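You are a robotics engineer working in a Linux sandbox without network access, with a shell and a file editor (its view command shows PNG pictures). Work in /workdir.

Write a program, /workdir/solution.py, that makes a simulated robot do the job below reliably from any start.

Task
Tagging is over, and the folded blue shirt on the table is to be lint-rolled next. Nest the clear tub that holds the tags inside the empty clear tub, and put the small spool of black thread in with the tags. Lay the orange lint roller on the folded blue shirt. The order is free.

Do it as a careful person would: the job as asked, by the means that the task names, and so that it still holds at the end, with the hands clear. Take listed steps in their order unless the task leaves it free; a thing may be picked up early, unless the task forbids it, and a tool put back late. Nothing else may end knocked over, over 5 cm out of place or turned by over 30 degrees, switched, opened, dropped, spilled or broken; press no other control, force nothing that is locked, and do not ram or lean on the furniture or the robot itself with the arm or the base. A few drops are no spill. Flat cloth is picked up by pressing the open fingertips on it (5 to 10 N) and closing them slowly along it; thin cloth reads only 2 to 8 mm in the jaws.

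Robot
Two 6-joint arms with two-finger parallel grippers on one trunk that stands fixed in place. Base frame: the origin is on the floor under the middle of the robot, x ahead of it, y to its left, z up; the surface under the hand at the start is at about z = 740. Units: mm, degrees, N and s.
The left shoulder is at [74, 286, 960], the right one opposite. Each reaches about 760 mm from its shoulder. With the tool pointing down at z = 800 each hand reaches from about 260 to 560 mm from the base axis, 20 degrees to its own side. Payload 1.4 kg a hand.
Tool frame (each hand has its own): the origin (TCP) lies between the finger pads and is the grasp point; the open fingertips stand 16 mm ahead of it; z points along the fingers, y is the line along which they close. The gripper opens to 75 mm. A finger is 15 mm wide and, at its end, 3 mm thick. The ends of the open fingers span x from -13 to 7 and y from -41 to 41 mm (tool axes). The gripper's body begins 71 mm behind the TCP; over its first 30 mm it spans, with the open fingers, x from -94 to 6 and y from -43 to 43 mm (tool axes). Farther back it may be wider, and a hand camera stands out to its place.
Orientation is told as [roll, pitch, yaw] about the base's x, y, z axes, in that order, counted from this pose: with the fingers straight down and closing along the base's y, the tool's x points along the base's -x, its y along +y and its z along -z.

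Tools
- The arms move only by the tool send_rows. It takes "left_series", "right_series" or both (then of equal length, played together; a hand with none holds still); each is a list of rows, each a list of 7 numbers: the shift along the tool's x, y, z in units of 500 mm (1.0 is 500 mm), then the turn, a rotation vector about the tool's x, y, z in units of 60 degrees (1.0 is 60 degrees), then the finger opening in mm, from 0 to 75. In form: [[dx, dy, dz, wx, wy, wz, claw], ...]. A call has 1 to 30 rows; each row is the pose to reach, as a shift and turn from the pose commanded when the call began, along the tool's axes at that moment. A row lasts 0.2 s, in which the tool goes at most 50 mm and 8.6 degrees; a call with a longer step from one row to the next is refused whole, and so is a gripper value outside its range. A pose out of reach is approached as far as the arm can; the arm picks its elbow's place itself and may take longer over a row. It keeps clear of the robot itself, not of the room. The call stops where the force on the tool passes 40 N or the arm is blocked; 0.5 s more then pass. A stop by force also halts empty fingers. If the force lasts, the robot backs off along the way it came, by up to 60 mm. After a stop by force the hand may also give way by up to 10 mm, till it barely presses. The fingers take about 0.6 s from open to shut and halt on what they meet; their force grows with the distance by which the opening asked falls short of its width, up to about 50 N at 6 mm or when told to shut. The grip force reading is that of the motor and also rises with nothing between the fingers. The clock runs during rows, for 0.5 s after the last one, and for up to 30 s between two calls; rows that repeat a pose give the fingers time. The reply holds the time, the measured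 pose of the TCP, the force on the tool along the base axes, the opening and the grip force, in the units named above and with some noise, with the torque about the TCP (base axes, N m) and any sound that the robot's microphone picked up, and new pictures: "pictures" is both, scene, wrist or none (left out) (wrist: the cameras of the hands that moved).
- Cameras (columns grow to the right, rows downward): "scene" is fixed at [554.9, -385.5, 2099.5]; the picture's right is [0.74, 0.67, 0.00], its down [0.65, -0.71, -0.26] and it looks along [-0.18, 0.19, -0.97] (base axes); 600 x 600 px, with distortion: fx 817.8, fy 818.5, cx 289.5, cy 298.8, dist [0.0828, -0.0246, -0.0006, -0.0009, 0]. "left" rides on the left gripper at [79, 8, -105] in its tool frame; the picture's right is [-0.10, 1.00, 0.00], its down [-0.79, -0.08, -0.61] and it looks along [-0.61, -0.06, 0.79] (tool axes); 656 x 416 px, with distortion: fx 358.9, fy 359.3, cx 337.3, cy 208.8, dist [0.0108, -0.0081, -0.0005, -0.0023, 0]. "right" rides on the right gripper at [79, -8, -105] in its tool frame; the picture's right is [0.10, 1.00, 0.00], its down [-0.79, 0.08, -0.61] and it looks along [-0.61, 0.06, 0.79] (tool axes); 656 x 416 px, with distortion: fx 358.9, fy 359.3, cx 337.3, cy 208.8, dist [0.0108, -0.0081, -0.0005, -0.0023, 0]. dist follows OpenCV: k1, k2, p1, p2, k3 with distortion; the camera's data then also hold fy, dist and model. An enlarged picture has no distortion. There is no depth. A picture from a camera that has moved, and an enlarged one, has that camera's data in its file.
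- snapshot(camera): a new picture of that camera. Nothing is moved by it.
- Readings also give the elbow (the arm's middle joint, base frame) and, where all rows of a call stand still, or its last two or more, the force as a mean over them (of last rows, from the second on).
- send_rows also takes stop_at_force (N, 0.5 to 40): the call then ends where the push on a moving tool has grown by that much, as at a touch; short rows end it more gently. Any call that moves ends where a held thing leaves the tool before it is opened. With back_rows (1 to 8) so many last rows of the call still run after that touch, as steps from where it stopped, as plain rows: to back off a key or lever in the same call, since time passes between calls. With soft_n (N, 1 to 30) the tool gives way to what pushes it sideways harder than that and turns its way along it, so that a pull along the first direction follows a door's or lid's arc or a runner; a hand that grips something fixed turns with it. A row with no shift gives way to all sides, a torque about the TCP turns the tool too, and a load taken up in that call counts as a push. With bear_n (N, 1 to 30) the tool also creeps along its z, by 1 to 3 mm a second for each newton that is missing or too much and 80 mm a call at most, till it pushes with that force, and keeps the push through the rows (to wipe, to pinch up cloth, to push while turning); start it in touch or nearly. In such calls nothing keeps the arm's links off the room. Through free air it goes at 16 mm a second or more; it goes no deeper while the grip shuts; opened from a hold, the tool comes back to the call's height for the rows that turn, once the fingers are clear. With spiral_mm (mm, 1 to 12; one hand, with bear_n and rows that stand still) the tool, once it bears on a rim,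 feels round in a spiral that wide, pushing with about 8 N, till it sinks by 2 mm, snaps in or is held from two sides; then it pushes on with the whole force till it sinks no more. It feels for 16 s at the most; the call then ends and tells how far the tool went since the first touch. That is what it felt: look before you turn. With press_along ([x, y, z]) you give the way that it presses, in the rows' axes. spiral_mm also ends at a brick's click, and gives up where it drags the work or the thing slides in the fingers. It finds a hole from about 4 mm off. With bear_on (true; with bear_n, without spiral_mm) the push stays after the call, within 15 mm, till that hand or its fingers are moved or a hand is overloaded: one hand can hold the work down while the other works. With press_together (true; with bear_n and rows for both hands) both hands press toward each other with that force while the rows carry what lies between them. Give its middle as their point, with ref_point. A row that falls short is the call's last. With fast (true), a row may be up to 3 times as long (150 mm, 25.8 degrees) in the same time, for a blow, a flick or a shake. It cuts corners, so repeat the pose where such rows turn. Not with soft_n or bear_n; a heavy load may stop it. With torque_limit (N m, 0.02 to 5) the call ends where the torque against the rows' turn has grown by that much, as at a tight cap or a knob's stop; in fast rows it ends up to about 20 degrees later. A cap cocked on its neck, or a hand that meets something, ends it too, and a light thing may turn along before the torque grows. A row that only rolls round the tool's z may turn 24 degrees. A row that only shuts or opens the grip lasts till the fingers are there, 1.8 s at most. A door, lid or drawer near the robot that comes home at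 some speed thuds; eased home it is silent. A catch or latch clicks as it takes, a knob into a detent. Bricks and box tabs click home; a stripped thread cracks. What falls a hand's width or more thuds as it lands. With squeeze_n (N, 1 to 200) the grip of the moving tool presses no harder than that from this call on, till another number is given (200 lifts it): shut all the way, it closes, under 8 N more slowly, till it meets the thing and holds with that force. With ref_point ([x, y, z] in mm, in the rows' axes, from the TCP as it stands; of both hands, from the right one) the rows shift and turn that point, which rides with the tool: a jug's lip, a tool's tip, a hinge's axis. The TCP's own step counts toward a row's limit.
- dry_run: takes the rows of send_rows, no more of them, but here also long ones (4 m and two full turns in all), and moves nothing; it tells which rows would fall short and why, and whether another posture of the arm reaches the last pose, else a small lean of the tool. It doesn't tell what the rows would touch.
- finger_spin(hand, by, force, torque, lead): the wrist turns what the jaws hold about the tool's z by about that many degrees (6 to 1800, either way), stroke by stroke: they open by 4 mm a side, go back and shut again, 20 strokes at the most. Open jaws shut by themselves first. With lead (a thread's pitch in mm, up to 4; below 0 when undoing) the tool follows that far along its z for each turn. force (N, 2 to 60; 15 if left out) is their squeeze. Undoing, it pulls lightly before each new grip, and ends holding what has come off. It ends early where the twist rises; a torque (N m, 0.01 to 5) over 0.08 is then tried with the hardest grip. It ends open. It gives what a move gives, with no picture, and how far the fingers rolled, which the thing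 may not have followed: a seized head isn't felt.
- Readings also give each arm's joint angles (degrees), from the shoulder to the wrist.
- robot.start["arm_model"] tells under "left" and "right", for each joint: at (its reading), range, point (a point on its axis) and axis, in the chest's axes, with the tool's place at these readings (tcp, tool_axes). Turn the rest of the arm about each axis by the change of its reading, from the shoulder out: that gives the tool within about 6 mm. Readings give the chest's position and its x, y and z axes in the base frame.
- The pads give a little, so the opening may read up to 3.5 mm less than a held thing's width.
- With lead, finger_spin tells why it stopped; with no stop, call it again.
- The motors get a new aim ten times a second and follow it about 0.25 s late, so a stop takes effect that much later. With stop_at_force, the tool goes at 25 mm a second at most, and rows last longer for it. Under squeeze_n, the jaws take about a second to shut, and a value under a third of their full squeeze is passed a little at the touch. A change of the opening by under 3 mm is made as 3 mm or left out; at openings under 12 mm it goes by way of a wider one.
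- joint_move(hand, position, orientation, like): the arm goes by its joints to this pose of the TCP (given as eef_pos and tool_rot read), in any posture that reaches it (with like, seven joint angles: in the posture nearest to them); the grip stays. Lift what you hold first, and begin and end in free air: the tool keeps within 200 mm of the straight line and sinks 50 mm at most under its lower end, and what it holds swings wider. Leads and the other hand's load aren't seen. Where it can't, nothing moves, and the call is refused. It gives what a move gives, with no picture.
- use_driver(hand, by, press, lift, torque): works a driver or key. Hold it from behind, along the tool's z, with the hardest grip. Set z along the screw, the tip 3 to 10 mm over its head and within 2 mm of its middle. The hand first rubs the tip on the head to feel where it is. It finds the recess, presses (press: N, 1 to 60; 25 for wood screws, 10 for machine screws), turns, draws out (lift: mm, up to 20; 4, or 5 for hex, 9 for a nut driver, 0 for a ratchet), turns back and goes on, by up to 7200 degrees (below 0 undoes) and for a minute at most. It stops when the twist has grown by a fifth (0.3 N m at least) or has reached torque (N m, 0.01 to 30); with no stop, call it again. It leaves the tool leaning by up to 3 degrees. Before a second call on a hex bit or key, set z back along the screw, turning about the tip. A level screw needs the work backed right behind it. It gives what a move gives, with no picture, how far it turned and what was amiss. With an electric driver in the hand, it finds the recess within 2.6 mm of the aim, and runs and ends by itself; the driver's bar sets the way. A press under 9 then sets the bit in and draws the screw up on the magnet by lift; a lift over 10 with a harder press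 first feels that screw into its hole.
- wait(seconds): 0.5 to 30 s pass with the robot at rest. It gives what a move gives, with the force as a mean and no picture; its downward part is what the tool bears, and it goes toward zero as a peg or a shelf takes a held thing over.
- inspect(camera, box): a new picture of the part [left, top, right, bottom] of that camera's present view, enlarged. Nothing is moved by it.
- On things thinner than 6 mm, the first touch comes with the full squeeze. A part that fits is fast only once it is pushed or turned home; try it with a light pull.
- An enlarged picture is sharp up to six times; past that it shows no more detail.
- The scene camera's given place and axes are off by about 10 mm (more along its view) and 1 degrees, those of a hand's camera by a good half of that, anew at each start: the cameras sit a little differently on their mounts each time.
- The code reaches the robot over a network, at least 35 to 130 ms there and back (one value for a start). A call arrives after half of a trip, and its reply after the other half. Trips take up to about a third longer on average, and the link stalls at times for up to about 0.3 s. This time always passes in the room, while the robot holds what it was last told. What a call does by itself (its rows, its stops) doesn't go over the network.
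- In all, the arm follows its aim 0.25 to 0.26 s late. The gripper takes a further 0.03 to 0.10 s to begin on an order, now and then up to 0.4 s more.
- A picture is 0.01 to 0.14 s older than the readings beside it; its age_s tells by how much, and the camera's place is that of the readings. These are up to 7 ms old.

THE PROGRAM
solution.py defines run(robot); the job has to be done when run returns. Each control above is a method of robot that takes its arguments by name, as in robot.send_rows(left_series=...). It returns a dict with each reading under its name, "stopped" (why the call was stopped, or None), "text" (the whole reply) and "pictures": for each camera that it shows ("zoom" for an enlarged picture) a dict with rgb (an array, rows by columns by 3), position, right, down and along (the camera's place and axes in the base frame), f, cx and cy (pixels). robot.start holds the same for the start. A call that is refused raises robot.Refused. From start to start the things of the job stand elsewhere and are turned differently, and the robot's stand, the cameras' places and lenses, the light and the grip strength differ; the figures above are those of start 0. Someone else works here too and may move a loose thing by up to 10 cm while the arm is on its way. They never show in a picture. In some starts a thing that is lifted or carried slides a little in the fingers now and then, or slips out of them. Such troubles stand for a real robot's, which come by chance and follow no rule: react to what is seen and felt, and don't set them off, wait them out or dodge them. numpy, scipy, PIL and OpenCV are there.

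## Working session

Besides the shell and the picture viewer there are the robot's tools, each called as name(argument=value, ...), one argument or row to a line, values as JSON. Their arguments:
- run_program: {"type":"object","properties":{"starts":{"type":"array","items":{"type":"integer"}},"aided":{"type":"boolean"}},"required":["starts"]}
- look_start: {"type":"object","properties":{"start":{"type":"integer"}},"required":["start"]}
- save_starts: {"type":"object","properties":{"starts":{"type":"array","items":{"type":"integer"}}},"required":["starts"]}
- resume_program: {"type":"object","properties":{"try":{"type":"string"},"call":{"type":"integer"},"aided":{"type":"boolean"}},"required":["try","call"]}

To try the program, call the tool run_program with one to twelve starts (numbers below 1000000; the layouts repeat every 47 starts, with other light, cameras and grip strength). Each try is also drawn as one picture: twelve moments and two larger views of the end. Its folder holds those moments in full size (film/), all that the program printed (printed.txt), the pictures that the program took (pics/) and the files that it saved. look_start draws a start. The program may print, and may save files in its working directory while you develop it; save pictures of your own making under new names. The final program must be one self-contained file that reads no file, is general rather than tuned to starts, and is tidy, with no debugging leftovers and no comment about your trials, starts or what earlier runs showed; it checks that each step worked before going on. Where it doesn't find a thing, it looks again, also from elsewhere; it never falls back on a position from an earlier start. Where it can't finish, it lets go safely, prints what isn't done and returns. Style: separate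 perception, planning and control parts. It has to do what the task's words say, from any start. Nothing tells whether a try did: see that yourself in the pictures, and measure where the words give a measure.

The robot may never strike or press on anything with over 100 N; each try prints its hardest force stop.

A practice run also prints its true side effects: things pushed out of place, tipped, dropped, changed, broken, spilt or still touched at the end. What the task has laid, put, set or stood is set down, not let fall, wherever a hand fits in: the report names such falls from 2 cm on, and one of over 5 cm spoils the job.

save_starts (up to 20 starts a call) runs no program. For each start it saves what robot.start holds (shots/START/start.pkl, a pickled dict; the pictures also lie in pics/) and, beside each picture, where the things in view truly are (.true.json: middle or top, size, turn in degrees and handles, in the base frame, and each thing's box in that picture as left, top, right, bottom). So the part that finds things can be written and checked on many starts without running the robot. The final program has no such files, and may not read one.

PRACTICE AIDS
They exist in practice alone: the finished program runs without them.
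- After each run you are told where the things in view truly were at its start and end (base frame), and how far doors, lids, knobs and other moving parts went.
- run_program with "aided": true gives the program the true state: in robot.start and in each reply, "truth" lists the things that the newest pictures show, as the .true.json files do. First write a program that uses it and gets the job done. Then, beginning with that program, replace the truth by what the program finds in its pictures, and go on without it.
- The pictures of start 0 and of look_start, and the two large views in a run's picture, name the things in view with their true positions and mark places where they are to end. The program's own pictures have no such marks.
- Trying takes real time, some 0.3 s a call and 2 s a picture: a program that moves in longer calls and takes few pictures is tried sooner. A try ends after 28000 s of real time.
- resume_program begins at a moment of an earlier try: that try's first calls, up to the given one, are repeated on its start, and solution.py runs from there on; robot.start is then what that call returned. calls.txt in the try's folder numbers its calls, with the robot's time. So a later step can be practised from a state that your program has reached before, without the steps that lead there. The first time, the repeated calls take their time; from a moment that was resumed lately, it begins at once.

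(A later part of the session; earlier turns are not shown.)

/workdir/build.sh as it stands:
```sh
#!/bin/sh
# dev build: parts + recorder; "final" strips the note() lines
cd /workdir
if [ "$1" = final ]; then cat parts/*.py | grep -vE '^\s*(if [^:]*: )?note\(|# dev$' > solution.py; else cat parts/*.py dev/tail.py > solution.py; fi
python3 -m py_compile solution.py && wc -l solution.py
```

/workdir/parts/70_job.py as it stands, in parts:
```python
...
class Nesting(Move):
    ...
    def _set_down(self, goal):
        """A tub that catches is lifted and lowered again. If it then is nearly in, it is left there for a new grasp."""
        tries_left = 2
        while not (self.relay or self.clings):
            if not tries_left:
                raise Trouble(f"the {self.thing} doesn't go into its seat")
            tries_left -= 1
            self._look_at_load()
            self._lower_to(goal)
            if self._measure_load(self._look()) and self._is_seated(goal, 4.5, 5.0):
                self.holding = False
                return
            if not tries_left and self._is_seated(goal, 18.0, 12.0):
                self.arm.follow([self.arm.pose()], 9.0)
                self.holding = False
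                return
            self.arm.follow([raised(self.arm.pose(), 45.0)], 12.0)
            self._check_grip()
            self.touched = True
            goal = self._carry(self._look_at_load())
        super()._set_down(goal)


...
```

```bash
cd /workdir; for s in 49 68 74; do echo == $s; grep -E "OFFSET|seated|plan tag|down|TROUBLE|confirm (empty|tag)|held|pair|layout" runs/028_start$s/log.txt | sed -n '/plan tag/,$p' | cut -c1-150; done
```

```text
== 49
@47 plan tag tub left Nesting False 0.04 5.5 tilt 13.0 [371.6 412.1 789.1] [288.0 578.0 760.5] (831.0 866.0 866.0 866.0 866.0)
@51 confirm empty tub [0.4 -0.9 0.0] 0.50 0.97 0.58
@51 plan tag tub left Nesting False 0.04 5.5 tilt 13.0 [371.6 412.1 789.1] [287.9 579.0 760.5] (831.0 866.0 866.0 866.0 866.0)
@55 confirm tag tub [1.8 -0.2 0.0] 0.50 0.95 0.56
@59 confirm tag tub [0.7 0.8 0.0] 0.00 0.95 0.56
@66 held [1.2 -0.3 0.2] [0.2 0.3 0.2] 0.84 0.98
@71 held [0.5 -1.2 -1.0] [-0.0 0.7 0.5] 0.99 0.99
@71 confirm empty tub [-0.5 -0.2 0.0] 0.50 0.94 0.67
@74 held [2.3 -0.7 -2.9] [-0.3 0.5 0.3] 1.00 0.99
@74 OFFSET [9.8 -5.1 -0.0]
@76 down [3.0 -1.3 -2.4] 5.3 (-0.80 -0.30 2.00)
@78 held [0.5 -0.9 1.0] [-0.9 0.6 0.5] 0.85 0.96
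@78 seated [12.3 -8.0 2.9] 1.55
@91 pair [296.6 575.1 758.9] 4.8 0.92 1.00 [292.7 577.0] 0.92 1.00
@91 layout {empty tub: [293.7 559.1 740.0], tag tub: [293.7 559.1 756.0], spool: [296.3 559.6 785.2], roller: [587.2 321.9 740.0], shirt: [659.6 71.1]
@96 TROUBLE the roller isn't seen where it was
@105 pair [295.7 575.0 757.1] 4.6 0.92 1.00 [292.4 576.8] 0.92 1.00
@105 layout {empty tub: [293.7 559.1 740.0], tag tub: [293.7 559.1 756.0], spool: [296.3 559.7 785.2], roller: [587.2 321.9 740.0], shirt: [659.6 71.1
@124 down [5.5 -0.1 3.2] 28.0 (-8.0 3.4 3.0)
@125 down [3.6 -1.4 1.3] 28.0 (1.90 -1.00 2.10)
@138 pair [296.4 574.8 759.0] 4.8 0.92 1.00 [292.5 576.9] 0.92 1.00
@138 layout {empty tub: [293.7 559.1 740.0], tag tub: [293.7 559.1 756.0], spool: [296.3 559.6 785.2], roller: [686.9 135.7 740.0], shirt: [656.8 70.6
== 68
@47 plan tag tub left Nesting False 0.29 5.5 tilt 15.2 [337.5 -36.8 789.6] [443.5 216.5 760.5] (863.0 866.0 866.0 866.0)
@51 confirm empty tub [-0.5 -0.2 0.0] 0.00 0.96 0.58
@51 plan tag tub left Nesting False 0.29 5.5 tilt 15.2 [337.5 -36.8 789.6] [443.5 216.0 760.5] (865.0 866.0 866.0 866.0)
@55 confirm tag tub [0.7 0.3 0.0] 0.50 0.97 0.58
@59 confirm tag tub [0.0 0.0 0.0] 0.00 0.97 0.56
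@68 held [0.1 0.9 -1.3] [-0.1 -0.0 -0.1] 1.00 0.98
@73 held [0.2 0.8 -1.1] [-0.5 0.1 -0.1] 0.98 0.99
@73 confirm empty tub [0.7 0.9 0.0] 0.50 0.92 0.48
@76 held [0.7 0.4 1.2] [-1.4 -0.7 0.4] 0.97 0.99
@76 OFFSET [4.1 10.2 -0.0]
@80 down [-1.1 4.7 5.4] 5.2 (-0.50 -0.80 5.0)
@81 down [-1.0 5.4 3.0] 5.5 (-0.50 -0.40 6.0)
@83 held [-0.7 1.1 0.1] [2.2 -0.3 0.1] 0.99 0.97
@83 seated [3.7 19.9 7.4] 5.4
@86 held [1.0 0.6 -1.1] [0.4 -0.6 0.0] 0.95 0.96
@91 held [-0.5 0.7 -0.9] [-0.4 -0.3 -0.2] 0.98 0.97
@91 confirm empty tub [13.9 -0.4 0.0] 0.50 0.45 0.44
@96 held [0.2 0.9 -0.9] [-0.7 -0.4 -0.1] 0.99 0.98
@96 confirm empty tub [0.5 0.2 0.0] 0.00 0.94 0.46
@99 held [-0.3 -1.0 0.7] [-1.9 -0.2 -0.1] 0.84 0.97
@99 OFFSET [4.2 10.2 -0.0]
@103 down [0.9 8.7 13.2] 5.2 (0.20 -0.30 8.4)
@104 down [-0.5 11.5 9.7] 5.5 (-1.30 -1.40 10.4)
@106 held [-0.9 0.9 1.8] [2.1 -1.9 0.1] 0.93 0.96
@106 seated [1.5 27.1 19.1] 8.5
@106 seated [1.5 27.1 19.1] 8.5
@109 held [-0.5 1.0 0.3] [-0.1 -1.6 -0.1] 1.00 0.95
@114 held [-0.3 0.3 0.4] [-0.6 -1.7 0.2] 0.98 0.99
@114 confirm empty tub [5.4 8.6 0.0] 0.50 0.37 0.46
@119 held [-0.2 0.9 -0.9] [-0.5 -1.6 -0.1] 0.99 0.97
@119 confirm empty tub [0.7 -0.2 0.0] 0.00 0.93 0.44
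@123 down [0.3 -0.3 -0.5] 5.2 (2.20 -1.30 1.90)
@127 TROUBLE the tag tub doesn't go into its seat
@136 layout {tag tub: [384.1 -20.3 740.0], empty tub: [437.0 240.6 740.0], spool: [386.2 -22.1 769.2], roller: [616.0 -130.5 740.0], shirt: [467.2 -46
@136 plan tag tub left Nesting False 0.28 5.5 tilt 15.2 [340.0 -35.7 789.6] [445.5 252.5 760.5] (827.0 866.0 866.0 866.0 866.0)
@140 confirm empty tub [-0.2 -0.7 0.0] 0.00 0.96 0.58
@140 plan tag tub left Nesting False 0.28 5.5 tilt 15.2 [340.0 -35.7 789.6] [445.8 252.0 760.5] (827.0 866.0 866.0 866.0 866.0)
@144 confirm tag tub [0.7 0.2 0.0] 0.00 0.97 0.58
@148 confirm tag tub [0.0 0.0 0.0] 0.00 0.97 0.58
@156 held [3.8 1.1 1.6] [0.1 1.2 -0.1] 1.00 0.97
@161 held [2.2 1.0 2.4] [-1.7 1.6 -0.5] 0.99 0.97
@161 confirm empty tub [1.4 0.6 0.0] 0.00 0.93 0.46
@164 held [3.3 0.4 3.4] [-2.2 1.2 -0.3] 0.97 0.96
@166 down [-2.1 0.5 2.3] 5.5 (-0.50 0.60 3.8)
@167 down [-2.0 -0.1 1.0] 5.5 (-2.00 1.10 4.5)
@169 held [3.2 0.7 2.3] [-1.8 1.3 -0.3] 0.89 0.98
@169 seated [-1.8 0.2 0.3] 0.49
@182 pair [443.6 248.9 760.2] 2.44 0.92 1.00 [445.5 251.4] 0.92 1.00
@182 layout {empty tub: [437.0 239.6 740.0], tag tub: [437.0 239.6 756.0], spool: [433.8 227.2 778.0], roller: [616.0 -130.4 740.0], shirt: [467.2 -46
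@205 down [1.1 -2.3 -0.1] 27.3 (0.90 0.60 3.2)
@218 pair [443.1 247.0 764.7] 2.73 0.92 1.00 [445.5 251.4] 0.92 1.00
@218 layout {empty tub: [437.0 239.6 740.0], tag tub: [437.0 239.6 756.0], spool: [433.8 227.2 778.0], roller: [371.1 -488.5 740.0], shirt: [466.9 -46
== 74
@47 plan tag tub right Nesting False 0.01 5.5 tilt 13.0 [485.0 -152.4 789.1] [371.0 86.5 760.5] (864.0 866.0 866.0 866.0)
@51 confirm empty tub [1.1 -0.3 0.0] 0.00 0.93 0.65
@51 plan tag tub right Nesting False 0.01 5.5 tilt 13.0 [485.0 -152.4 789.1] [371.2 87.3 760.5] (864.0 866.0 866.0 866.0)
@55 confirm tag tub [3.0 -1.0 0.0] 0.00 0.96 0.62
@59 confirm tag tub [-0.5 -0.0 0.0] 0.00 0.95 0.60
@66 held [0.9 -0.0 1.5] [0.5 0.6 -0.9] 0.80 0.96
@71 held [1.4 -1.1 2.4] [-2.1 0.5 -0.7] 0.89 0.99
@71 confirm empty tub [-1.9 -0.4 0.0] 0.00 0.90 0.75
@74 held [1.2 -1.3 0.9] [-1.6 0.8 -1.0] 0.90 0.98
@74 OFFSET [-6.4 8.9 0.0]
@77 down [-2.2 2.6 6.1] 5.5 (0.30 -0.90 4.5)
@78 down [-0.8 2.3 2.2] 5.5 (-0.70 -0.30 4.6)
@80 held [-2.4 -0.0 1.7] [0.4 -3.4 -2.2] 0.86 0.97
@80 seated [-13.8 13.8 6.5] 5.9
@83 held [-2.0 -0.0 -0.9] [1.0 -3.1 -2.3] 0.79 0.97
@88 held [-2.0 -0.6 4.3] [-2.3 -3.9 -1.3] 0.94 0.96
@88 confirm empty tub [4.8 10.3 0.0] 0.50 0.89 0.60
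@91 held [-1.6 -0.7 0.2] [-1.0 -3.4 -1.9] 0.85 0.95
@91 OFFSET [-6.9 8.6 0.0]
@95 down [-1.5 0.6 1.5] 5.5 (-0.50 -0.80 3.3)
@97 held [-2.3 -0.4 0.7] [-1.0 -3.2 -2.1] 0.84 0.95
@97 seated [-9.3 8.8 1.7] 0.37
@110 pair [361.4 95.7 757.1] 1.72 0.93 0.79 [361.8 93.8] 0.91 0.79
@110 layout {empty tub: [337.6 58.8 740.0], tag tub: [337.6 58.8 756.0], spool: [336.8 55.0 785.2], roller: [549.4 -293.5 740.0], shirt: [421.0 -489.2
@132 down [1.9 0.1 -1.4] 25.2 (-5.3 3.5 2.30)
@145 pair [363.7 88.1 770.3] 2.70 0.92 0.79 [361.6 93.9] 0.91 0.79
@145 layout {empty tub: [337.6 58.8 740.0], tag tub: [337.6 58.8 756.0], spool: [336.8 55.0 785.2], roller: [492.3 -493.8 740.0], shirt: [420.9 -489.4
```

```bash
cd /workdir; sed -i 's/self._is_seated(goal, 18.0, 12.0)/self._is_seated(goal, 24.0, 12.0)/' parts/70_job.py; ./build.sh; grep -n "24.0, 12.0" solution.py; tail -3 solution.py
```

```text
2660 solution.py
2482:            if not tries_left and self._is_seated(goal, 24.0, 12.0):
    except Exception: print(_traceback.format_exc())
    finally:
        print('real %.0f s, cpu %.0f s' % (_time.time() - t, _time.process_time())); _pickle.dump((rec.start, rec.calls, _LOG), open('rec.pkl', 'wb'))
```

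run_program(
  starts=[141,144,145,146,147,148,149,151,152,153],
)

```text
start 141: the program ran to its end; ended at 303 s after 196 calls; force stops 0; side effects: none; picture: runs/029_start141/film.png
truly, at the start (base frame, mm): tag tub middle [369.0, -82.0, 765.0], turned 87.0 degrees; lower plastic tub top [417.0, 193.0, 742.0], turned 118.0 degrees; thread spool middle [317.0, -341.0, 761.0], turned -66.0 degrees; tag tub top [369.0, -82.0, 742.0], turned 87.0 degrees; lint roller middle [576.0, -113.0, 763.0], turned -179.0 degrees; folded blue shirt middle [403.0, -481.0, 742.0], its own corners [[510.0, -437.0, 741.0], [518.0, -489.0, 741.0], [484.0, -393.0, 742.0], [508.0, -538.0, 743.0]], 30% lying open; tag string middle [333.0, -49.0, 748.0]; hank of tag string middle [314.0, -88.0, 753.0]; bare black tag card middle [353.0, -70.0, 746.0], turned 86.0 degrees; bare black tag card middle [351.0, -70.0, 745.0], turned 90.0 degrees; strung brown hang tag middle [358.0, -82.0, 747.0], turned -8.0 degrees; bare black tag card middle [381.0, -71.0, 743.0], turned 88.0 degrees; strung black hang tag middle [391.0, -83.0, 747.0], turned 173.0 degrees; length of tag string middle [430.0, -79.0, 744.0]; tag string middle [412.0, -113.0, 746.0]; shirt button middle [350.0, -489.0, 744.0], turned -81.0 degrees
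truly, at the end (base frame, mm): tag tub middle [400.0, 189.0, 781.0], turned 115.0 degrees; lower plastic tub top [402.0, 187.0, 742.0], turned 115.0 degrees; thread spool middle [398.0, 184.0, 786.0], turned -43.0 degrees; tag tub top [400.0, 189.0, 758.0], turned 115.0 degrees; lint roller middle [407.0, -467.0, 765.0], turned 98.0 degrees; folded blue shirt middle [403.0, -480.0, 742.0], its own corners [[510.0, -435.0, 741.0], [519.0, -488.0, 741.0], [484.0, -392.0, 742.0], [508.0, -536.0, 743.0]], 30% lying open; sticky roll middle [322.0, -478.0, 767.0], turned to -19.2 degrees (shut 0.0, open 360.0); shirt button middle [351.0, -489.0, 744.0], turned -80.0 degrees
truly, parts that move: sticky roll turns from 0 (shut) to 360 (open) degrees: -5.9 at the start, -21.7 to -5.9 on the way, -19.2 at the end
The job is done.
real 990 s, cpu 180 s

start 144: the program ran to its end; ended at 234 s after 163 calls; force stops 0; side effects: none; picture: runs/029_start144/film.png
truly, at the start (base frame, mm): tag tub middle [360.0, 197.0, 765.0], turned -143.0 degrees; lower plastic tub top [171.0, 471.0, 742.0], turned -168.0 degrees; thread spool middle [467.0, 74.0, 761.0], turned -31.0 degrees; tag tub top [360.0, 197.0, 742.0], turned -143.0 degrees; lint roller middle [487.0, 467.0, 763.0], turned -140.0 degrees; folded blue shirt middle [660.0, 51.0, 742.0], its own corners [[705.0, 158.0, 741.0], [748.0, 127.0, 741.0], [656.0, 171.0, 742.0], [775.0, 85.0, 743.0]], 30% lying open; length of tag string middle [320.0, 242.0, 744.0]; tag string middle [357.0, 250.0, 746.0]; lower plastic tub middle [171.0, 471.0, 765.0], turned -168.0 degrees; strung black hang tag middle [347.0, 215.0, 747.0], turned -58.0 degrees; bare black tag card middle [344.0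, 200.0, 743.0], turned -143.0 degrees; bare black tag card middle [348.0, 195.0, 745.0], turned -143.0 degrees; strung brown hang tag middle [367.0, 188.0, 747.0], turned 122.0 degrees; bare black tag card middle [361.0, 177.0, 746.0], turned -144.0 degrees; tag string middle [358.0, 149.0, 748.0]; hank of tag string middle [400.0, 159.0, 753.0]
truly, at the end (base frame, mm): tag tub middle [208.0, 500.0, 781.0], turned -144.0 degrees; thread spool middle [212.0, 502.0, 785.0], turned -22.0 degrees; tag tub top [208.0, 500.0, 758.0], turned -144.0 degrees; lint roller middle [667.0, 69.0, 765.0], turned 170.0 degrees; folded blue shirt middle [660.0, 51.0, 742.0], its own corners [[704.0, 158.0, 741.0], [748.0, 127.0, 741.0], [656.0, 171.0, 742.0], [775.0, 85.0, 743.0]], 30% lying open; length of tag string middle [167.0, 547.0, 760.0]; tag string middle [204.0, 552.0, 762.0]; strung black hang tag middle [195.0, 518.0, 763.0], turned -58.0 degrees; bare black tag card middle [190.0, 501.0, 759.0], turned -142.0 degrees; strung brown hang tag middle [215.0, 490.0, 763.0], turned 121.0 degrees; lower plastic tub middle [206.0, 499.0, 765.0], turned -143.0 degrees; bare black tag card middle [208.0, 478.0, 762.0], turned -144.0 degrees; bare black tag card middle [209.0, 477.0, 761.0], turned -141.0 degrees; tag string middle [206.0, 452.0, 764.0]; hank of tag string middle [248.0, 461.0, 769.0]
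truly, parts that move: sticky roll turns from 0 (shut) to 360 (open) degrees: -5.7 at the start, -45.9 to -5.7 on the way, -45.4 at the end; kitchen scale tare button slides from 0 (shut) to 2 (open) mm: -0 at the start, -0 to -0 on the way, -0 at the end
The job is done.
real 611 s, cpu 94 s

start 145: the program ran to its end; ended at 173 s after 130 calls; force stops 0; side effects: none; picture: runs/029_start145/film.png
truly, at the start (base frame, mm): tag tub middle [301.0, -57.0, 765.0], turned 89.0 degrees; lower plastic tub top [397.0, 180.0, 742.0], turned -43.0 degrees; thread spool middle [288.0, -136.0, 761.0], turned -38.0 degrees; tag tub top [301.0, -57.0, 742.0], turned 89.0 degrees; lint roller middle [619.0, -17.0, 763.0], turned 152.0 degrees; folded blue shirt middle [403.0, -431.0, 742.0], its own corners [[510.0, -387.0, 741.0], [518.0, -439.0, 741.0], [484.0, -343.0, 742.0], [508.0, -488.0, 743.0]], 30% lying open; tag string middle [265.0, -25.0, 748.0]; bare black tag card middle [285.0, -45.0, 746.0], turned 88.0 degrees; bare black tag card middle [283.0, -45.0, 745.0], turned 91.0 degrees; hank of tag string middle [246.0, -65.0, 753.0]; strung brown hang tag middle [290.0, -57.0, 747.0], turned -6.0 degrees; bare black tag card middle [314.0, -46.0, 743.0], turned 89.0 degrees; strung black hang tag middle [324.0, -58.0, 747.0], turned 174.0 degrees; length of tag string middle [362.0, -53.0, 744.0]; tag string middle [345.0, -86.0, 746.0]; lower plastic tub middle [397.0, 180.0, 765.0], turned -43.0 degrees
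truly, at the end (base frame, mm): tag tub middle [391.0, 180.0, 781.0], turned 137.0 degrees; lower plastic tub top [392.0, 181.0, 742.0], turned -43.0 degrees; thread spool middle [387.0, 180.0, 785.0], turned 39.0 degrees; tag tub top [391.0, 180.0, 758.0], turned 137.0 degrees; lint roller middle [409.0, -417.0, 766.0], turned 118.0 degrees; folded blue shirt middle [403.0, -431.0, 742.0], its own corners [[510.0, -387.0, 741.0], [518.0, -439.0, 741.0], [484.0, -343.0, 742.0], [508.0, -488.0, 743.0]], 30% lying open; sticky roll middle [334.0, -458.0, 767.0], turned to -1.0 degrees (shut 0.0, open 360.0); shirt button middle [351.0, -440.0, 744.0], turned -80.0 degrees
truly, parts that move: sticky roll turns from 0 (shut) to 360 (open) degrees: -5.9 at the start, -5.9 to -0.8 on the way, -1 at the end
The job is done.
real 551 s, cpu 77 s

start 146: the program ran to its end; ended at 168 s after 128 calls; force stops 0; side effects: none; picture: runs/029_start146/film.png
truly, at the start (base frame, mm): tag tub middle [406.0, -64.0, 765.0], turned 94.0 degrees; lower plastic tub top [374.0, 131.0, 742.0], turned -164.0 degrees; thread spool middle [325.0, -233.0, 761.0], turned -99.0 degrees; tag tub top [406.0, -64.0, 742.0], turned 94.0 degrees; lint roller middle [467.0, -240.0, 763.0], turned -90.0 degrees; folded blue shirt middle [403.0, -481.0, 742.0], its own corners [[510.0, -437.0, 741.0], [518.0, -489.0, 741.0], [484.0, -393.0, 742.0], [508.0, -538.0, 743.0]], 30% lying open; hank of tag string middle [352.0, -77.0, 753.0]; strung brown hang tag middle [395.0, -65.0, 747.0], turned -1.0 degrees; bare black tag card middle [388.0, -54.0, 746.0], turned 93.0 degrees; bare black tag card middle [386.0, -54.0, 745.0], turned 96.0 degrees; tag string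 middle [453.0, -89.0, 746.0]; tag string middle [367.0, -36.0, 748.0]; strung black hang tag middle [429.0, -62.0, 747.0], turned 180.0 degrees; bare black tag card middle [417.0, -52.0, 743.0], turned 95.0 degrees; sticky roll middle [552.0, -240.0, 763.0], turned to -5.9 degrees (shut 0.0, open 360.0); shirt button middle [350.0, -489.0, 744.0], turned -81.0 degrees
truly, at the end (base frame, mm): tag tub middle [376.0, 128.0, 781.0], turned 15.0 degrees; lower plastic tub top [375.0, 130.0, 742.0], turned -164.0 degrees; thread spool middle [402.0, 137.0, 775.0], turned 100.0 degrees; tag tub top [376.0, 128.0, 758.0], turned 15.0 degrees; lint roller middle [410.0, -479.0, 766.0], turned -100.0 degrees; folded blue shirt middle [403.0, -481.0, 742.0], its own corners [[510.0, -437.0, 741.0], [518.0, -489.0, 741.0], [484.0, -393.0, 742.0], [508.0, -538.0, 743.0]], 30% lying open; shirt button middle [351.0, -490.0, 744.0], turned -81.0 degrees; shirt button middle [447.0, -474.0, 746.0], turned -81.0 degrees; sticky roll middle [495.0, -494.0, 767.0], turned to -25.4 degrees (shut 0.0, open 360.0)
truly, parts that move: sticky roll turns from 0 (shut) to 360 (open) degrees: -5.9 at the start, -25.4 to -3.7 on the way, -25.4 at the end
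The job is done.
real 560 s, cpu 78 s

start 147: the program ran to its end; ended at 174 s after 129 calls; force stops 0; side effects: none; picture: runs/029_start147/film.png
truly, at the start (base frame, mm): tag tub middle [341.0, -116.0, 765.0], turned 165.0 degrees; lower plastic tub top [509.0, 107.0, 742.0], turned -161.0 degrees; thread spool middle [295.0, -395.0, 761.0], turned -170.0 degrees; tag tub top [341.0, -116.0, 742.0], turned 165.0 degrees; lint roller middle [517.0, -244.0, 763.0], turned -179.0 degrees; folded blue shirt middle [403.0, -531.0, 742.0], its own corners [[510.0, -486.0, 741.0], [518.0, -539.0, 741.0], [484.0, -443.0, 742.0], [508.0, -588.0, 743.0]], 30% lying open; length of tag string middle [351.0, -56.0, 744.0]; strung black hang tag middle [347.0, -94.0, 747.0], turned -109.0 degrees; bare black tag card middle [331.0, -107.0, 745.0], turned 166.0 degrees; bare black tag card middle [333.0, -102.0, 743.0], turned 166.0 degrees; tag string middle [380.0, -80.0, 746.0]; strung brown hang tag middle [338.0, -127.0, 747.0], turned 70.0 degrees; bare black tag card middle [326.0, -130.0, 746.0], turned 164.0 degrees; bare black tag card middle [325.0, -132.0, 745.0], turned 168.0 degrees; tag string middle [301.0, -144.0, 748.0]; hank of tag string middle [336.0, -171.0, 753.0]
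truly, at the end (base frame, mm): tag tub middle [505.0, 110.0, 781.0], turned -163.0 degrees; lower plastic tub top [505.0, 110.0, 742.0], turned -164.0 degrees; thread spool middle [487.0, 104.0, 785.0], turned -139.0 degrees; tag tub top [505.0, 110.0, 758.0], turned -163.0 degrees; lint roller middle [406.0, -528.0, 765.0], turned 110.0 degrees; folded blue shirt middle [403.0, -531.0, 742.0], its own corners [[510.0, -486.0, 741.0], [518.0, -539.0, 741.0], [484.0, -443.0, 742.0], [508.0, -588.0, 743.0]], 30% lying open; sticky roll middle [326.0, -558.0, 767.0], turned to -9.3 degrees (shut 0.0, open 360.0); shirt button middle [351.0, -540.0, 744.0], turned -81.0 degrees
truly, parts that move: sticky roll turns from 0 (shut) to 360 (open) degrees: -5.9 at the start, -9.3 to -5.9 on the way, -9.3 at the end
The job is done.
real 549 s, cpu 76 s

start 148: the program ran to its end; ended at 173 s after 123 calls; force stops 0; side effects: none; picture: runs/029_start148/film.png
truly, at the start (base frame, mm): tag tub middle [426.0, -126.0, 765.0], turned 72.0 degrees; lower plastic tub top [412.0, 87.0, 742.0], turned -151.0 degrees; thread spool middle [311.0, -366.0, 761.0], turned 32.0 degrees; tag tub top [426.0, -126.0, 742.0], turned 72.0 degrees; lint roller middle [716.0, -126.0, 763.0], turned 149.0 degrees; folded blue shirt middle [453.0, -531.0, 742.0], its own corners [[560.0, -486.0, 741.0], [568.0, -539.0, 741.0], [534.0, -443.0, 742.0], [558.0, -588.0, 743.0]], 30% lying open; hank of tag string middle [371.0, -117.0, 753.0]; tag string middle [400.0, -85.0, 748.0]; lower plastic tub middle [412.0, 87.0, 765.0], turned -151.0 degrees; bare black tag card middle [411.0, -109.0, 745.0], turned 74.0 degrees; bare black tag card middle [413.0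, -110.0, 746.0], turned 71.0 degrees; strung brown hang tag middle [415.0, -123.0, 747.0], turned -23.0 degrees; bare black tag card middle [441.0, -119.0, 743.0], turned 72.0 degrees; strung black hang tag middle [448.0, -133.0, 747.0], turned 157.0 degrees; tag string middle [460.0, -166.0, 746.0]; length of tag string middle [485.0, -139.0, 744.0]
truly, at the end (base frame, mm): tag tub middle [413.0, 86.0, 781.0], turned 26.0 degrees; lower plastic tub top [412.0, 87.0, 742.0], turned -153.0 degrees; thread spool middle [415.0, 86.0, 785.0], turned -17.0 degrees; tag tub top [413.0, 86.0, 758.0], turned 26.0 degrees; lint roller middle [459.0, -530.0, 765.0], turned 105.0 degrees; folded blue shirt middle [453.0, -532.0, 742.0], its own corners [[560.0, -487.0, 741.0], [569.0, -539.0, 741.0], [534.0, -443.0, 742.0], [559.0, -588.0, 743.0]], 29% lying open; sticky roll middle [376.0, -552.0, 767.0], turned to 0.4 degrees (shut 0.0, open 360.0); shirt button middle [402.0, -543.0, 744.0], turned -80.0 degrees
truly, parts that move: sticky roll turns from 0 (shut) to 360 (open) degrees: -5.9 at the start, -5.9 to 0.4 on the way, 0.4 at the end
The job is done.
real 527 s, cpu 75 s

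start 149: the program ran to its end; ended at 174 s after 128 calls; force stops 0; side effects: none; picture: runs/029_start149/film.png
truly, at the start (base frame, mm): tag tub middle [450.0, -76.0, 765.0], turned 18.0 degrees; lower plastic tub top [343.0, 184.0, 742.0], turned 172.0 degrees; thread spool middle [419.0, -227.0, 761.0], turned 20.0 degrees; tag tub top [450.0, -76.0, 742.0], turned 18.0 degrees; lint roller middle [648.0, -65.0, 763.0], turned 180.0 degrees; folded blue shirt middle [453.0, -481.0, 742.0], its own corners [[560.0, -437.0, 741.0], [568.0, -489.0, 741.0], [534.0, -393.0, 742.0], [558.0, -538.0, 743.0]], 30% lying open; hank of tag string middle [424.0, -27.0, 753.0]; lower plastic tub middle [343.0, 184.0, 765.0], turned 172.0 degrees; tag string middle [438.0, -127.0, 746.0]; strung brown hang tag middle [446.0, -65.0, 747.0], turned -76.0 degrees; length of tag string middle [474.0, -131.0, 744.0]; strung black hang tag middle [457.0, -98.0, 747.0], turned 104.0 degrees; bare black tag card middle [456.0, -56.0, 746.0], turned 17.0 degrees; bare black tag card middle [455.0, -54.0, 745.0], turned 21.0 degrees; tag string middle [468.0, -30.0, 748.0]; bare black tag card middle [465.0, -84.0, 743.0], turned 19.0 degrees
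truly, at the end (base frame, mm): tag tub middle [338.0, 185.0, 781.0], turned -9.0 degrees; lower plastic tub top [337.0, 185.0, 742.0], turned 171.0 degrees; thread spool middle [334.0, 186.0, 785.0], turned -9.0 degrees; tag tub top [338.0, 185.0, 758.0], turned -9.0 degrees; lint roller middle [457.0, -483.0, 765.0], turned 113.0 degrees; folded blue shirt middle [453.0, -480.0, 742.0], its own corners [[560.0, -437.0, 741.0], [568.0, -489.0, 741.0], [534.0, -393.0, 742.0], [557.0, -538.0, 743.0]], 29% lying open; sticky roll middle [378.0, -516.0, 767.0], turned to -43.5 degrees (shut 0.0, open 360.0); shirt button middle [400.0, -487.0, 744.0], turned -82.0 degrees; hank of tag string middle [340.0, 241.0, 769.0]
truly, parts that move: sticky roll turns from 0 (shut) to 360 (open) degrees: -6 at the start, -43.5 to -4.9 on the way, -43.5 at the end
The job is done.
real 587 s, cpu 84 s

start 151: the program ran to its end; ended at 231 s after 162 calls; force stops 0; side effects: none; picture: runs/029_start151/film.png
truly, at the start (base frame, mm): tag tub middle [359.0, 45.0, 765.0], turned -142.0 degrees; lower plastic tub top [556.0, 245.0, 742.0], turned 153.0 degrees; thread spool middle [374.0, -255.0, 761.0], turned 140.0 degrees; tag tub top [359.0, 45.0, 742.0], turned -142.0 degrees; lint roller middle [690.0, 8.0, 763.0], turned 115.0 degrees; folded blue shirt middle [453.0, -381.0, 742.0], its own corners [[560.0, -337.0, 741.0], [568.0, -389.0, 741.0], [534.0, -293.0, 742.0], [558.0, -438.0, 743.0]], 30% lying open; length of tag string middle [318.0, 89.0, 744.0]; strung black hang tag middle [345.0, 63.0, 747.0], turned -57.0 degrees; bare black tag card middle [347.0, 43.0, 745.0], turned -142.0 degrees; bare black tag card middle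 [343.0, 48.0, 743.0], turned -142.0 degrees; tag string middle [354.0, 98.0, 746.0]; strung brown hang tag middle [366.0, 36.0, 747.0], turned 123.0 degrees; bare black tag card middle [361.0, 25.0, 746.0], turned -143.0 degrees; bare black tag card middle [362.0, 23.0, 745.0], turned -140.0 degrees; tag string middle [357.0, -4.0, 748.0]; hank of tag string middle [400.0, 8.0, 753.0]
truly, at the end (base frame, mm): tag tub middle [553.0, 244.0, 781.0], turned -28.0 degrees; lower plastic tub top [553.0, 244.0, 742.0], turned 152.0 degrees; thread spool middle [550.0, 245.0, 785.0], turned -98.0 degrees; tag tub top [553.0, 244.0, 758.0], turned -28.0 degrees; lint roller middle [459.0, -373.0, 766.0], turned 114.0 degrees; folded blue shirt middle [453.0, -381.0, 742.0], its own corners [[560.0, -337.0, 741.0], [568.0, -389.0, 741.0], [534.0, -293.0, 742.0], [558.0, -438.0, 743.0]], 30% lying open; sticky roll middle [381.0, -409.0, 767.0], turned to 12.1 degrees (shut 0.0, open 360.0); shirt button middle [401.0, -389.0, 744.0], turned -81.0 degrees
truly, parts that move: sticky roll turns from 0 (shut) to 360 (open) degrees: -5.9 at the start, -5.9 to 13.7 on the way, 12.1 at the end
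The job is done.
real 607 s, cpu 100 s

start 152: the program ran to its end; ended at 243 s after 174 calls; force stops 0; side effects: spare tub was pushed out of place; picture: runs/029_start152/film.png
truly, at the start (base frame, mm): tag tub middle [367.0, -186.0, 765.0], turned -173.0 degrees; lower plastic tub top [395.0, 166.0, 742.0], turned 159.0 degrees; thread spool middle [330.0, -318.0, 761.0], turned 43.0 degrees; tag tub top [367.0, -186.0, 742.0], turned -173.0 degrees; lint roller middle [627.0, -148.0, 763.0], turned -177.0 degrees; folded blue shirt middle [453.0, -531.0, 742.0], its own corners [[560.0, -486.0, 741.0], [568.0, -539.0, 741.0], [534.0, -443.0, 742.0], [558.0, -588.0, 743.0]], 30% lying open; tag string middle [341.0, -227.0, 748.0]; hank of tag string middle [383.0, -239.0, 753.0]; length of tag string middle [354.0, -127.0, 744.0]; bare black tag card middle [358.0, -204.0, 746.0], turned -174.0 degrees; bare black tag card middle [358.0, -206.0, 745.0], turned -170.0 degrees; strung brown hang tag middle [369.0, -197.0, 747.0], turned 92.0 degrees; bare black tag card middle [355.0, -182.0, 745.0], turned -172.0 degrees; bare black tag card middle [354.0, -176.0, 743.0], turned -172.0 degrees; tag string middle [390.0, -138.0, 746.0]; lower plastic tub middle [395.0, 166.0, 765.0], turned 159.0 degrees
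truly, at the end (base frame, mm): tag tub middle [410.0, 328.0, 781.0], turned 176.0 degrees; lower plastic tub top [411.0, 327.0, 742.0], turned 176.0 degrees; thread spool middle [429.0, 327.0, 784.0], turned 32.0 degrees; tag tub top [410.0, 328.0, 758.0], turned 176.0 degrees; lint roller middle [454.0, -527.0, 765.0], turned 107.0 degrees; folded blue shirt middle [453.0, -530.0, 742.0], its own corners [[560.0, -486.0, 741.0], [568.0, -538.0, 741.0], [534.0, -442.0, 742.0], [558.0, -587.0, 743.0]], 30% lying open; sticky roll middle [372.0, -553.0, 767.0], turned to -16.2 degrees (shut 0.0, open 360.0); shirt button middle [401.0, -539.0, 744.0], turned -80.0 degrees; length of tag string middle [401.0, 394.0, 759.0]; bare black tag card middle [392.0, 341.0, 759.0], turned 176.0 degrees; bare black tag card middle [391.0, 336.0, 761.0], turned 176.0 degrees; strung black hang tag middle [410.0, 351.0, 764.0], turned -98.0 degrees; tag string middle [439.0, 371.0, 760.0]; bare black tag card middle [389.0, 316.0, 762.0], turned 176.0 degrees; tag string middle [371.0, 293.0, 767.0]; bare black tag card middle [391.0, 311.0, 761.0], turned 177.0 degrees
truly, parts that move: sticky roll turns from 0 (shut) to 360 (open) degrees: -5.9 at the start, -16.5 to -5.9 on the way, -16.2 at the end
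Trouble: the empty tub isn't seen where it was.
The job is done.
real 792 s, cpu 98 s

start 153: the program ran to its end; ended at 173 s after 129 calls; force stops 0; side effects: none; picture: runs/029_start153/film.png
truly, at the start (base frame, mm): tag tub middle [309.0, -130.0, 765.0], turned -55.0 degrees; lower plastic tub top [467.0, 143.0, 742.0], turned -132.0 degrees; thread spool middle [318.0, -285.0, 761.0], turned -6.0 degrees; tag tub top [309.0, -130.0, 742.0], turned -55.0 degrees; lint roller middle [634.0, -90.0, 763.0], turned 178.0 degrees; folded blue shirt middle [403.0, -481.0, 742.0], its own corners [[510.0, -437.0, 741.0], [518.0, -489.0, 741.0], [484.0, -393.0, 742.0], [508.0, -538.0, 743.0]], 30% lying open; hank of tag string middle [349.0, -90.0, 753.0]; strung brown hang tag middle [318.0, -123.0, 747.0], turned -149.0 degrees; tag string middle [257.0, -133.0, 746.0]; bare black tag card middle [330.0, -129.0, 746.0], turned -56.0 degrees; bare black tag card middle [331.0, -128.0, 745.0], turned -52.0 degrees; strung black hang tag middle [291.0, -143.0, 747.0], turned 31.0 degrees; bare black tag card middle [311.0, -142.0, 745.0], turned -54.0 degrees; tag string middle [358.0, -134.0, 748.0]; bare black tag card middle [306.0, -146.0, 743.0], turned -54.0 degrees; length of tag string middle [263.0, -169.0, 744.0]
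truly, at the end (base frame, mm): tag tub middle [464.0, 141.0, 781.0], turned -133.0 degrees; thread spool middle [464.0, 136.0, 785.0], turned -80.0 degrees; tag tub top [464.0, 141.0, 758.0], turned -133.0 degrees; lint roller middle [403.0, -481.0, 765.0], turned 108.0 degrees; folded blue shirt middle [403.0, -481.0, 742.0], its own corners [[510.0, -437.0, 741.0], [518.0, -489.0, 741.0], [484.0, -393.0, 742.0], [508.0, -538.0, 743.0]], 30% lying open; sticky roll middle [322.0, -508.0, 767.0], turned to -15.7 degrees (shut 0.0, open 360.0); shirt button middle [351.0, -490.0, 744.0], turned -80.0 degrees
truly, parts that move: sticky roll turns from 0 (shut) to 360 (open) degrees: -5.9 at the start, -15.7 to -5.9 on the way, -15.7 at the end
The job is done.
real 551 s, cpu 75 s
```

```bash
cd /workdir; sed -n '/plan tag/,/plan roller/p' runs/029_start152/log.txt | cut -c1-190
```

```text
@47 plan tag tub right Nesting False 1.49 5.5 tilt 27.1 [312.3 -186.6 789.6] [399.0 175.0 760.5] (821.0 828.0 866.0 866.0 866.0 866.0)
@51 look right 0.84 [-0.8 -3.2 -0.7] 0.79 left 0.50 4
@51 confirm empty tub [-0.1 -1.1 0.0] 1.00 0.96 0.62
@51 sight 41.4 [0.4 0.5 -0.5]
@51 plan tag tub right Nesting False 1.50 5.5 tilt 27.1 [312.3 -186.6 789.6] [399.1 175.5 760.5] (821.0 828.0 866.0 866.0 866.0 866.0)
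@55 look right 0.00 [0.0 0.0 0.0] 0.00 left 0.00 5
@55 confirm tag tub [-3.2 2.4 0.0] 0.00 0.91 0.38
@55 sight 41.7 [0.1 0.6 -0.6]
@59 look right 0.00 [0.0 0.0 0.0] 0.00 left 0.00 6
@59 confirm tag tub [-3.0 -0.1 0.0] 0.50 0.93 0.35
@59 sight 35.6 [-0.2 -0.8 0.6]
@61   move [-1.4 -1.1 -1.3] 0.55
@62   move [-1.5 0.0 -1.5] 0.47
@63   move [0.5 1.1 0.9] 0.15
@64 gap 5.2 (0.70 0.20 -0.30)
@65 gap 4.2 (0.10 1.40 -2.40)
@67 look right None [0.0 0.0 0.0] 0.00 left 0.00 6
@67 held [-0.0 -1.1 6.4] [-2.0 -0.1 -0.7] 0.37 0.97
@68 gap 4.2 (-3.2 -8.9 -0.40)
@68 lookout [90.0 -120.0 12.0]
@72 look right None [0.0 0.0 0.0] 0.00 left 0.00 6
@72 held [-1.7 -2.1 1.2] [-1.9 -3.2 -0.8] 0.45 0.97
@72 confirm empty tub [-7.6 11.5 0.0] 3.5 0.06 0.31
@72 tubs (((empty tub) [417.6 343.0] 0.80 0.29))
@73 look scene
@73 confirm empty tub [9.1 9.9 0.0] 1.50 0.24 0.38
@73 tubs (((empty tub) [417.1 328.5] 0.92 0.48) ((empty tub) [244.1 316.5] 0.84 0.29))
@74 gap 4.2 (2.40 2.20 -0.40)
@75 look scene
@75 confirm empty tub [-0.1 12.8 0.0] 1.00 0.01 0.73
@75 tubs (((empty tub) [417.6 335.0] 0.97 0.48) ((empty tub) [244.1 317.0] 0.84 0.29) ((empty tub) [244.1 222.0] 0.85 0.29))
@76 gap 4.2 (0.20 -1.40 2.40)
@77   move [0.4 -0.5 -0.4] 0.35
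@78 down [11.0 4.9 6.5] 4.4 (-2.40 -1.10 10.4)
@79 down [10.3 5.8 5.5] 4.4 (-5.7 -1.40 15.8)
@83 TROUBLE the empty tub isn't seen where it was
@92 tubs (((empty tub) [418.0 336.0] 0.96 0.83) ((tag tub) [370.5 -179.5] 0.96 0.69) ((empty tub tag tub) [371.0 -179.5] 0.89 0.69) ((empty tub) [246.0 -683.5] 0.93 0.25))
@92 spool (([389.6 -176.9 769.2] True 0.91) ([388.2 -176.9 762.0] True 0.87) ([337.2 -231.4 762.0] False 0.43))
@92 roller ([634.7 -225.7] 0.90 0.29)
@92 layout {empty tub: [414.2 325.4 740.0], tag tub: [364.5 -189.9 740.0], spool: [383.5 -187.3 769.2], roller: [628.4 -237.2 740.0], shirt: [461.6 -520.6]} (True False False)
@92 plan tag tub left Nesting False 3.1 5.5 tilt 20.5 [309.4 -169.9 789.8] [418.0 336.0 760.5] (821.0 822.0 822.0 822.0 864.0 866.0 866.0 866.0 866.0)
@96 look left 0.91 [-0.2 4.3 4.0] 0.25 left 1.38 2
@96 confirm empty tub [-0.5 -0.0 0.0] 0.00 0.97 0.69
@96 sight 46.0 [0.0 -0.1 -0.1]
@96 plan tag tub left Nesting False 2.94 5.5 tilt 20.5 [309.4 -169.9 789.8] [418.5 336.1 760.5] (821.0 822.0 822.0 822.0 864.0 866.0 866.0 866.0 866.0)
@100 look left 0.94 [1.0 0.4 -5.3] 0.63 left 0.78 3
@100 confirm tag tub [0.0 0.5 0.0] 0.50 0.96 0.50
@100 sight 44.6 [-0.1 0.2 0.2]
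@104 look left 0.89 [1.4 0.0 -0.5] 0.04 left 0.80 4
@104 confirm tag tub [-0.9 0.6 0.0] 0.00 0.95 0.54
@104 sight 39.8 [-0.3 0.5 0.5]
@106   move [0.2 -0.2 -0.3] 0.28
@107   move [-0.6 -0.1 0.6] 0.30
@108 gap 5.2 (-3.1 6.9 0.30)
@109 gap 5.2 (0.50 -0.10 -3.0)
@111 look left None [0.0 0.0 0.0] 0.00 left 0.00 4
@111 held [-1.4 -0.2 -0.7] [0.1 -1.5 1.0] 0.92 0.97
@112 gap 5.2 (-3.8 -1.60 -0.80)
@112 lookout [150.0 60.0 12.0]
@116 look left None [0.0 0.0 0.0] 0.00 left 0.00 4
@116 held [-2.0 0.2 -1.2] [0.3 -1.3 0.5] 0.96 0.95
@116 confirm empty tub [-0.8 -3.6 0.0] 0.00 0.83 0.46
@116 sight 42.7 [0.8 1.8 1.8]
@117 gap 5.2 (4.2 3.3 -1.30)
@119 look left None [0.0 0.0 0.0] 0.00 left 0.00 4
@119 held [-2.1 0.1 -1.2] [0.3 -1.3 0.5] 0.94 0.95
@120   move [-3.2 -0.6 -3.9] 0.69
@121   move [-4.1 -0.5 -3.2] 0.81
@122   move [0.8 -0.3 1.7] 0.45
@123 down [-2.8 0.3 -1.1] 5.2 (-0.50 -0.20 3.3)
@125 look left None [0.0 0.0 0.0] 0.00 left 0.00 4
@125 held [-2.5 -0.8 -0.1] [-0.0 -0.9 0.7] 0.86 0.93
@125 seated [-3.1 0.7 -1.2] 1.33
@138 tubs (((empty tub tag tub) [415.0 338.5] 0.84 0.83) ((empty tub) [246.0 -674.5] 0.86 0.27))
@138 pair [414.6 337.6 758.9] 1.27 0.92 1.00 [415.6 337.4] 0.92 1.00
@138 spool (([435.7 336.5 785.2] True 0.70) ([385.7 368.1 778.0] False 0.43) ([385.4 365.9 778.0] False 0.39))
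@138 roller ([634.7 -225.7] 0.88 0.29)
@138 layout {empty tub: [411.2 327.9 740.0], tag tub: [411.2 327.9 756.0], spool: [431.9 325.8 785.2], roller: [628.5 -237.2 740.0], shirt: [461.6 -520.6]} (True True False)
@138 plan roller right Laying False 0.79 26.0 tilt 22.0 [633.3 -135.7 769.0] [381.8 -549.7 744.0] (821.0 821.0 821.0 821.0 821.0 821.0 821.0)
```

```bash
cd /workdir; grep -E "seated|plan|down|TROUBLE|confirm (empty|tag)|held|pair|layout|moved" runs/029_start141/log.txt | sed -n '/plan tag/,$p' | cut -c1-150
```

```text
@50 plan tag tub left Nesting False 0.06 5.5 tilt 13.0 [386.1 -19.9 789.1] [425.5 195.5 760.5] (820.0 864.0 866.0 866.0 866.0)
@54 confirm empty tub [0.2 0.4 0.0] 0.50 0.96 0.60
@54 plan tag tub left Nesting False 0.06 5.5 tilt 13.0 [386.1 -19.9 789.1] [425.1 195.5 760.5] (820.0 864.0 866.0 866.0 866.0)
@58 confirm tag tub [0.0 -1.0 0.0] 0.00 0.96 0.62
@62 confirm tag tub [-0.5 -0.0 0.0] 0.00 0.96 0.62
@71 held [-1.0 1.0 -0.7] [1.6 0.0 0.1] 0.92 0.98
@76 held [-0.1 1.0 -2.7] [1.2 -0.0 0.1] 0.85 1.00
@76 confirm empty tub [-1.5 1.4 0.0] 0.00 0.95 0.77
@79 held [0.7 1.2 -2.8] [1.3 -0.2 -0.0] 0.84 0.99
@81 down [-0.4 -1.5 1.3] 5.2 (0.90 -0.70 5.1)
@83 held [-2.2 0.4 -2.7] [0.6 -3.7 1.0] 0.89 0.97
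@83 seated [-5.7 -4.8 3.3] 4.4
@96 pair [76.0 429.5 791.5] 40.0 0.00 0.00 [423.9 193.6] 0.63 1.00
@105 pair [417.2 190.2 766.4] 7.8 0.90 0.96 [423.5 193.4] 0.90 1.00
@105 layout {spool: [407.6 190.7 795.8], roller: [579.8 -196.1 740.0], shirt: [419.1 -465.9], tag tub: [407.7 189.3 766.4], empty tub: [414.0 192.4 74
@105 plan tag tub left Nesting False 0.00 5.5 tilt 15.9 [399.7 249.4 813.3] [423.5 193.4 760.5] (872.0)
@109 confirm tag tub [2.6 2.1 1.5] 1.88 0.93 0.62
@113 confirm tag tub [-1.4 -1.2 -2.3] 1.92 0.95 0.62
@121 held [0.9 1.2 1.1] [2.4 0.9 -0.6] 0.92 0.97
@126 held [0.5 1.2 -0.6] [1.9 1.4 -0.2] 0.87 0.98
@126 confirm empty tub [1.4 2.7 0.0] 1.50 0.94 0.77
@129 held [-0.4 1.3 -0.6] [2.3 9.0 -0.3] 0.90 0.98
@131 down [-3.2 -4.1 0.3] 5.5 (0.50 -0.30 2.90)
@133 held [0.1 1.2 -0.8] [1.8 3.5 0.1] 0.86 0.98
@133 seated [-8.3 -7.4 2.2] 7.1
@136 held [-0.0 1.2 -1.0] [1.8 3.5 -0.0] 0.85 0.99
@141 held [0.0 1.3 -0.8] [2.0 3.5 -0.0] 0.87 0.98
@141 confirm empty tub [-2.2 10.5 0.0] 0.00 0.94 0.81
@144 held [1.7 1.5 -1.0] [2.0 3.1 -0.3] 0.87 0.97
@146 down [-0.3 -0.6 -1.9] 5.5 (-0.70 -0.10 1.50)
@148 held [-0.0 1.4 0.1] [2.2 3.4 -0.2] 0.96 0.97
@148 seated [-2.0 -0.8 -1.3] 0.40
@161 pair [409.0 190.9 756.9] 0.39 0.93 1.00 [410.3 189.6] 0.93 1.00
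@161 layout {empty tub: [400.0 189.6 740.0], tag tub: [400.0 189.6 756.0], spool: [397.2 185.9 785.2], roller: [579.8 -196.1 740.0], shirt: [418.8 -46
@161 plan roller right Laying False 1.06 26.0 tilt 22.0 [590.2 -104.9 769.0] [335.1 -480.6 744.0] (821.0 821.0 821.0 821.0 821.0 821.0 821.0)
@183 down [-0.6 0.3 -1.5] 26.0 (-2.20 1.00 2.20)
@196 pair [409.0 190.7 756.8] 1.05 0.92 1.00 [410.3 189.5] 0.93 1.00
@196 layout {empty tub: [400.0 189.6 740.0], tag tub: [400.0 189.6 756.0], spool: [397.2 185.9 785.2], roller: [322.1 -476.3 740.0], shirt: [419.2 -46
```

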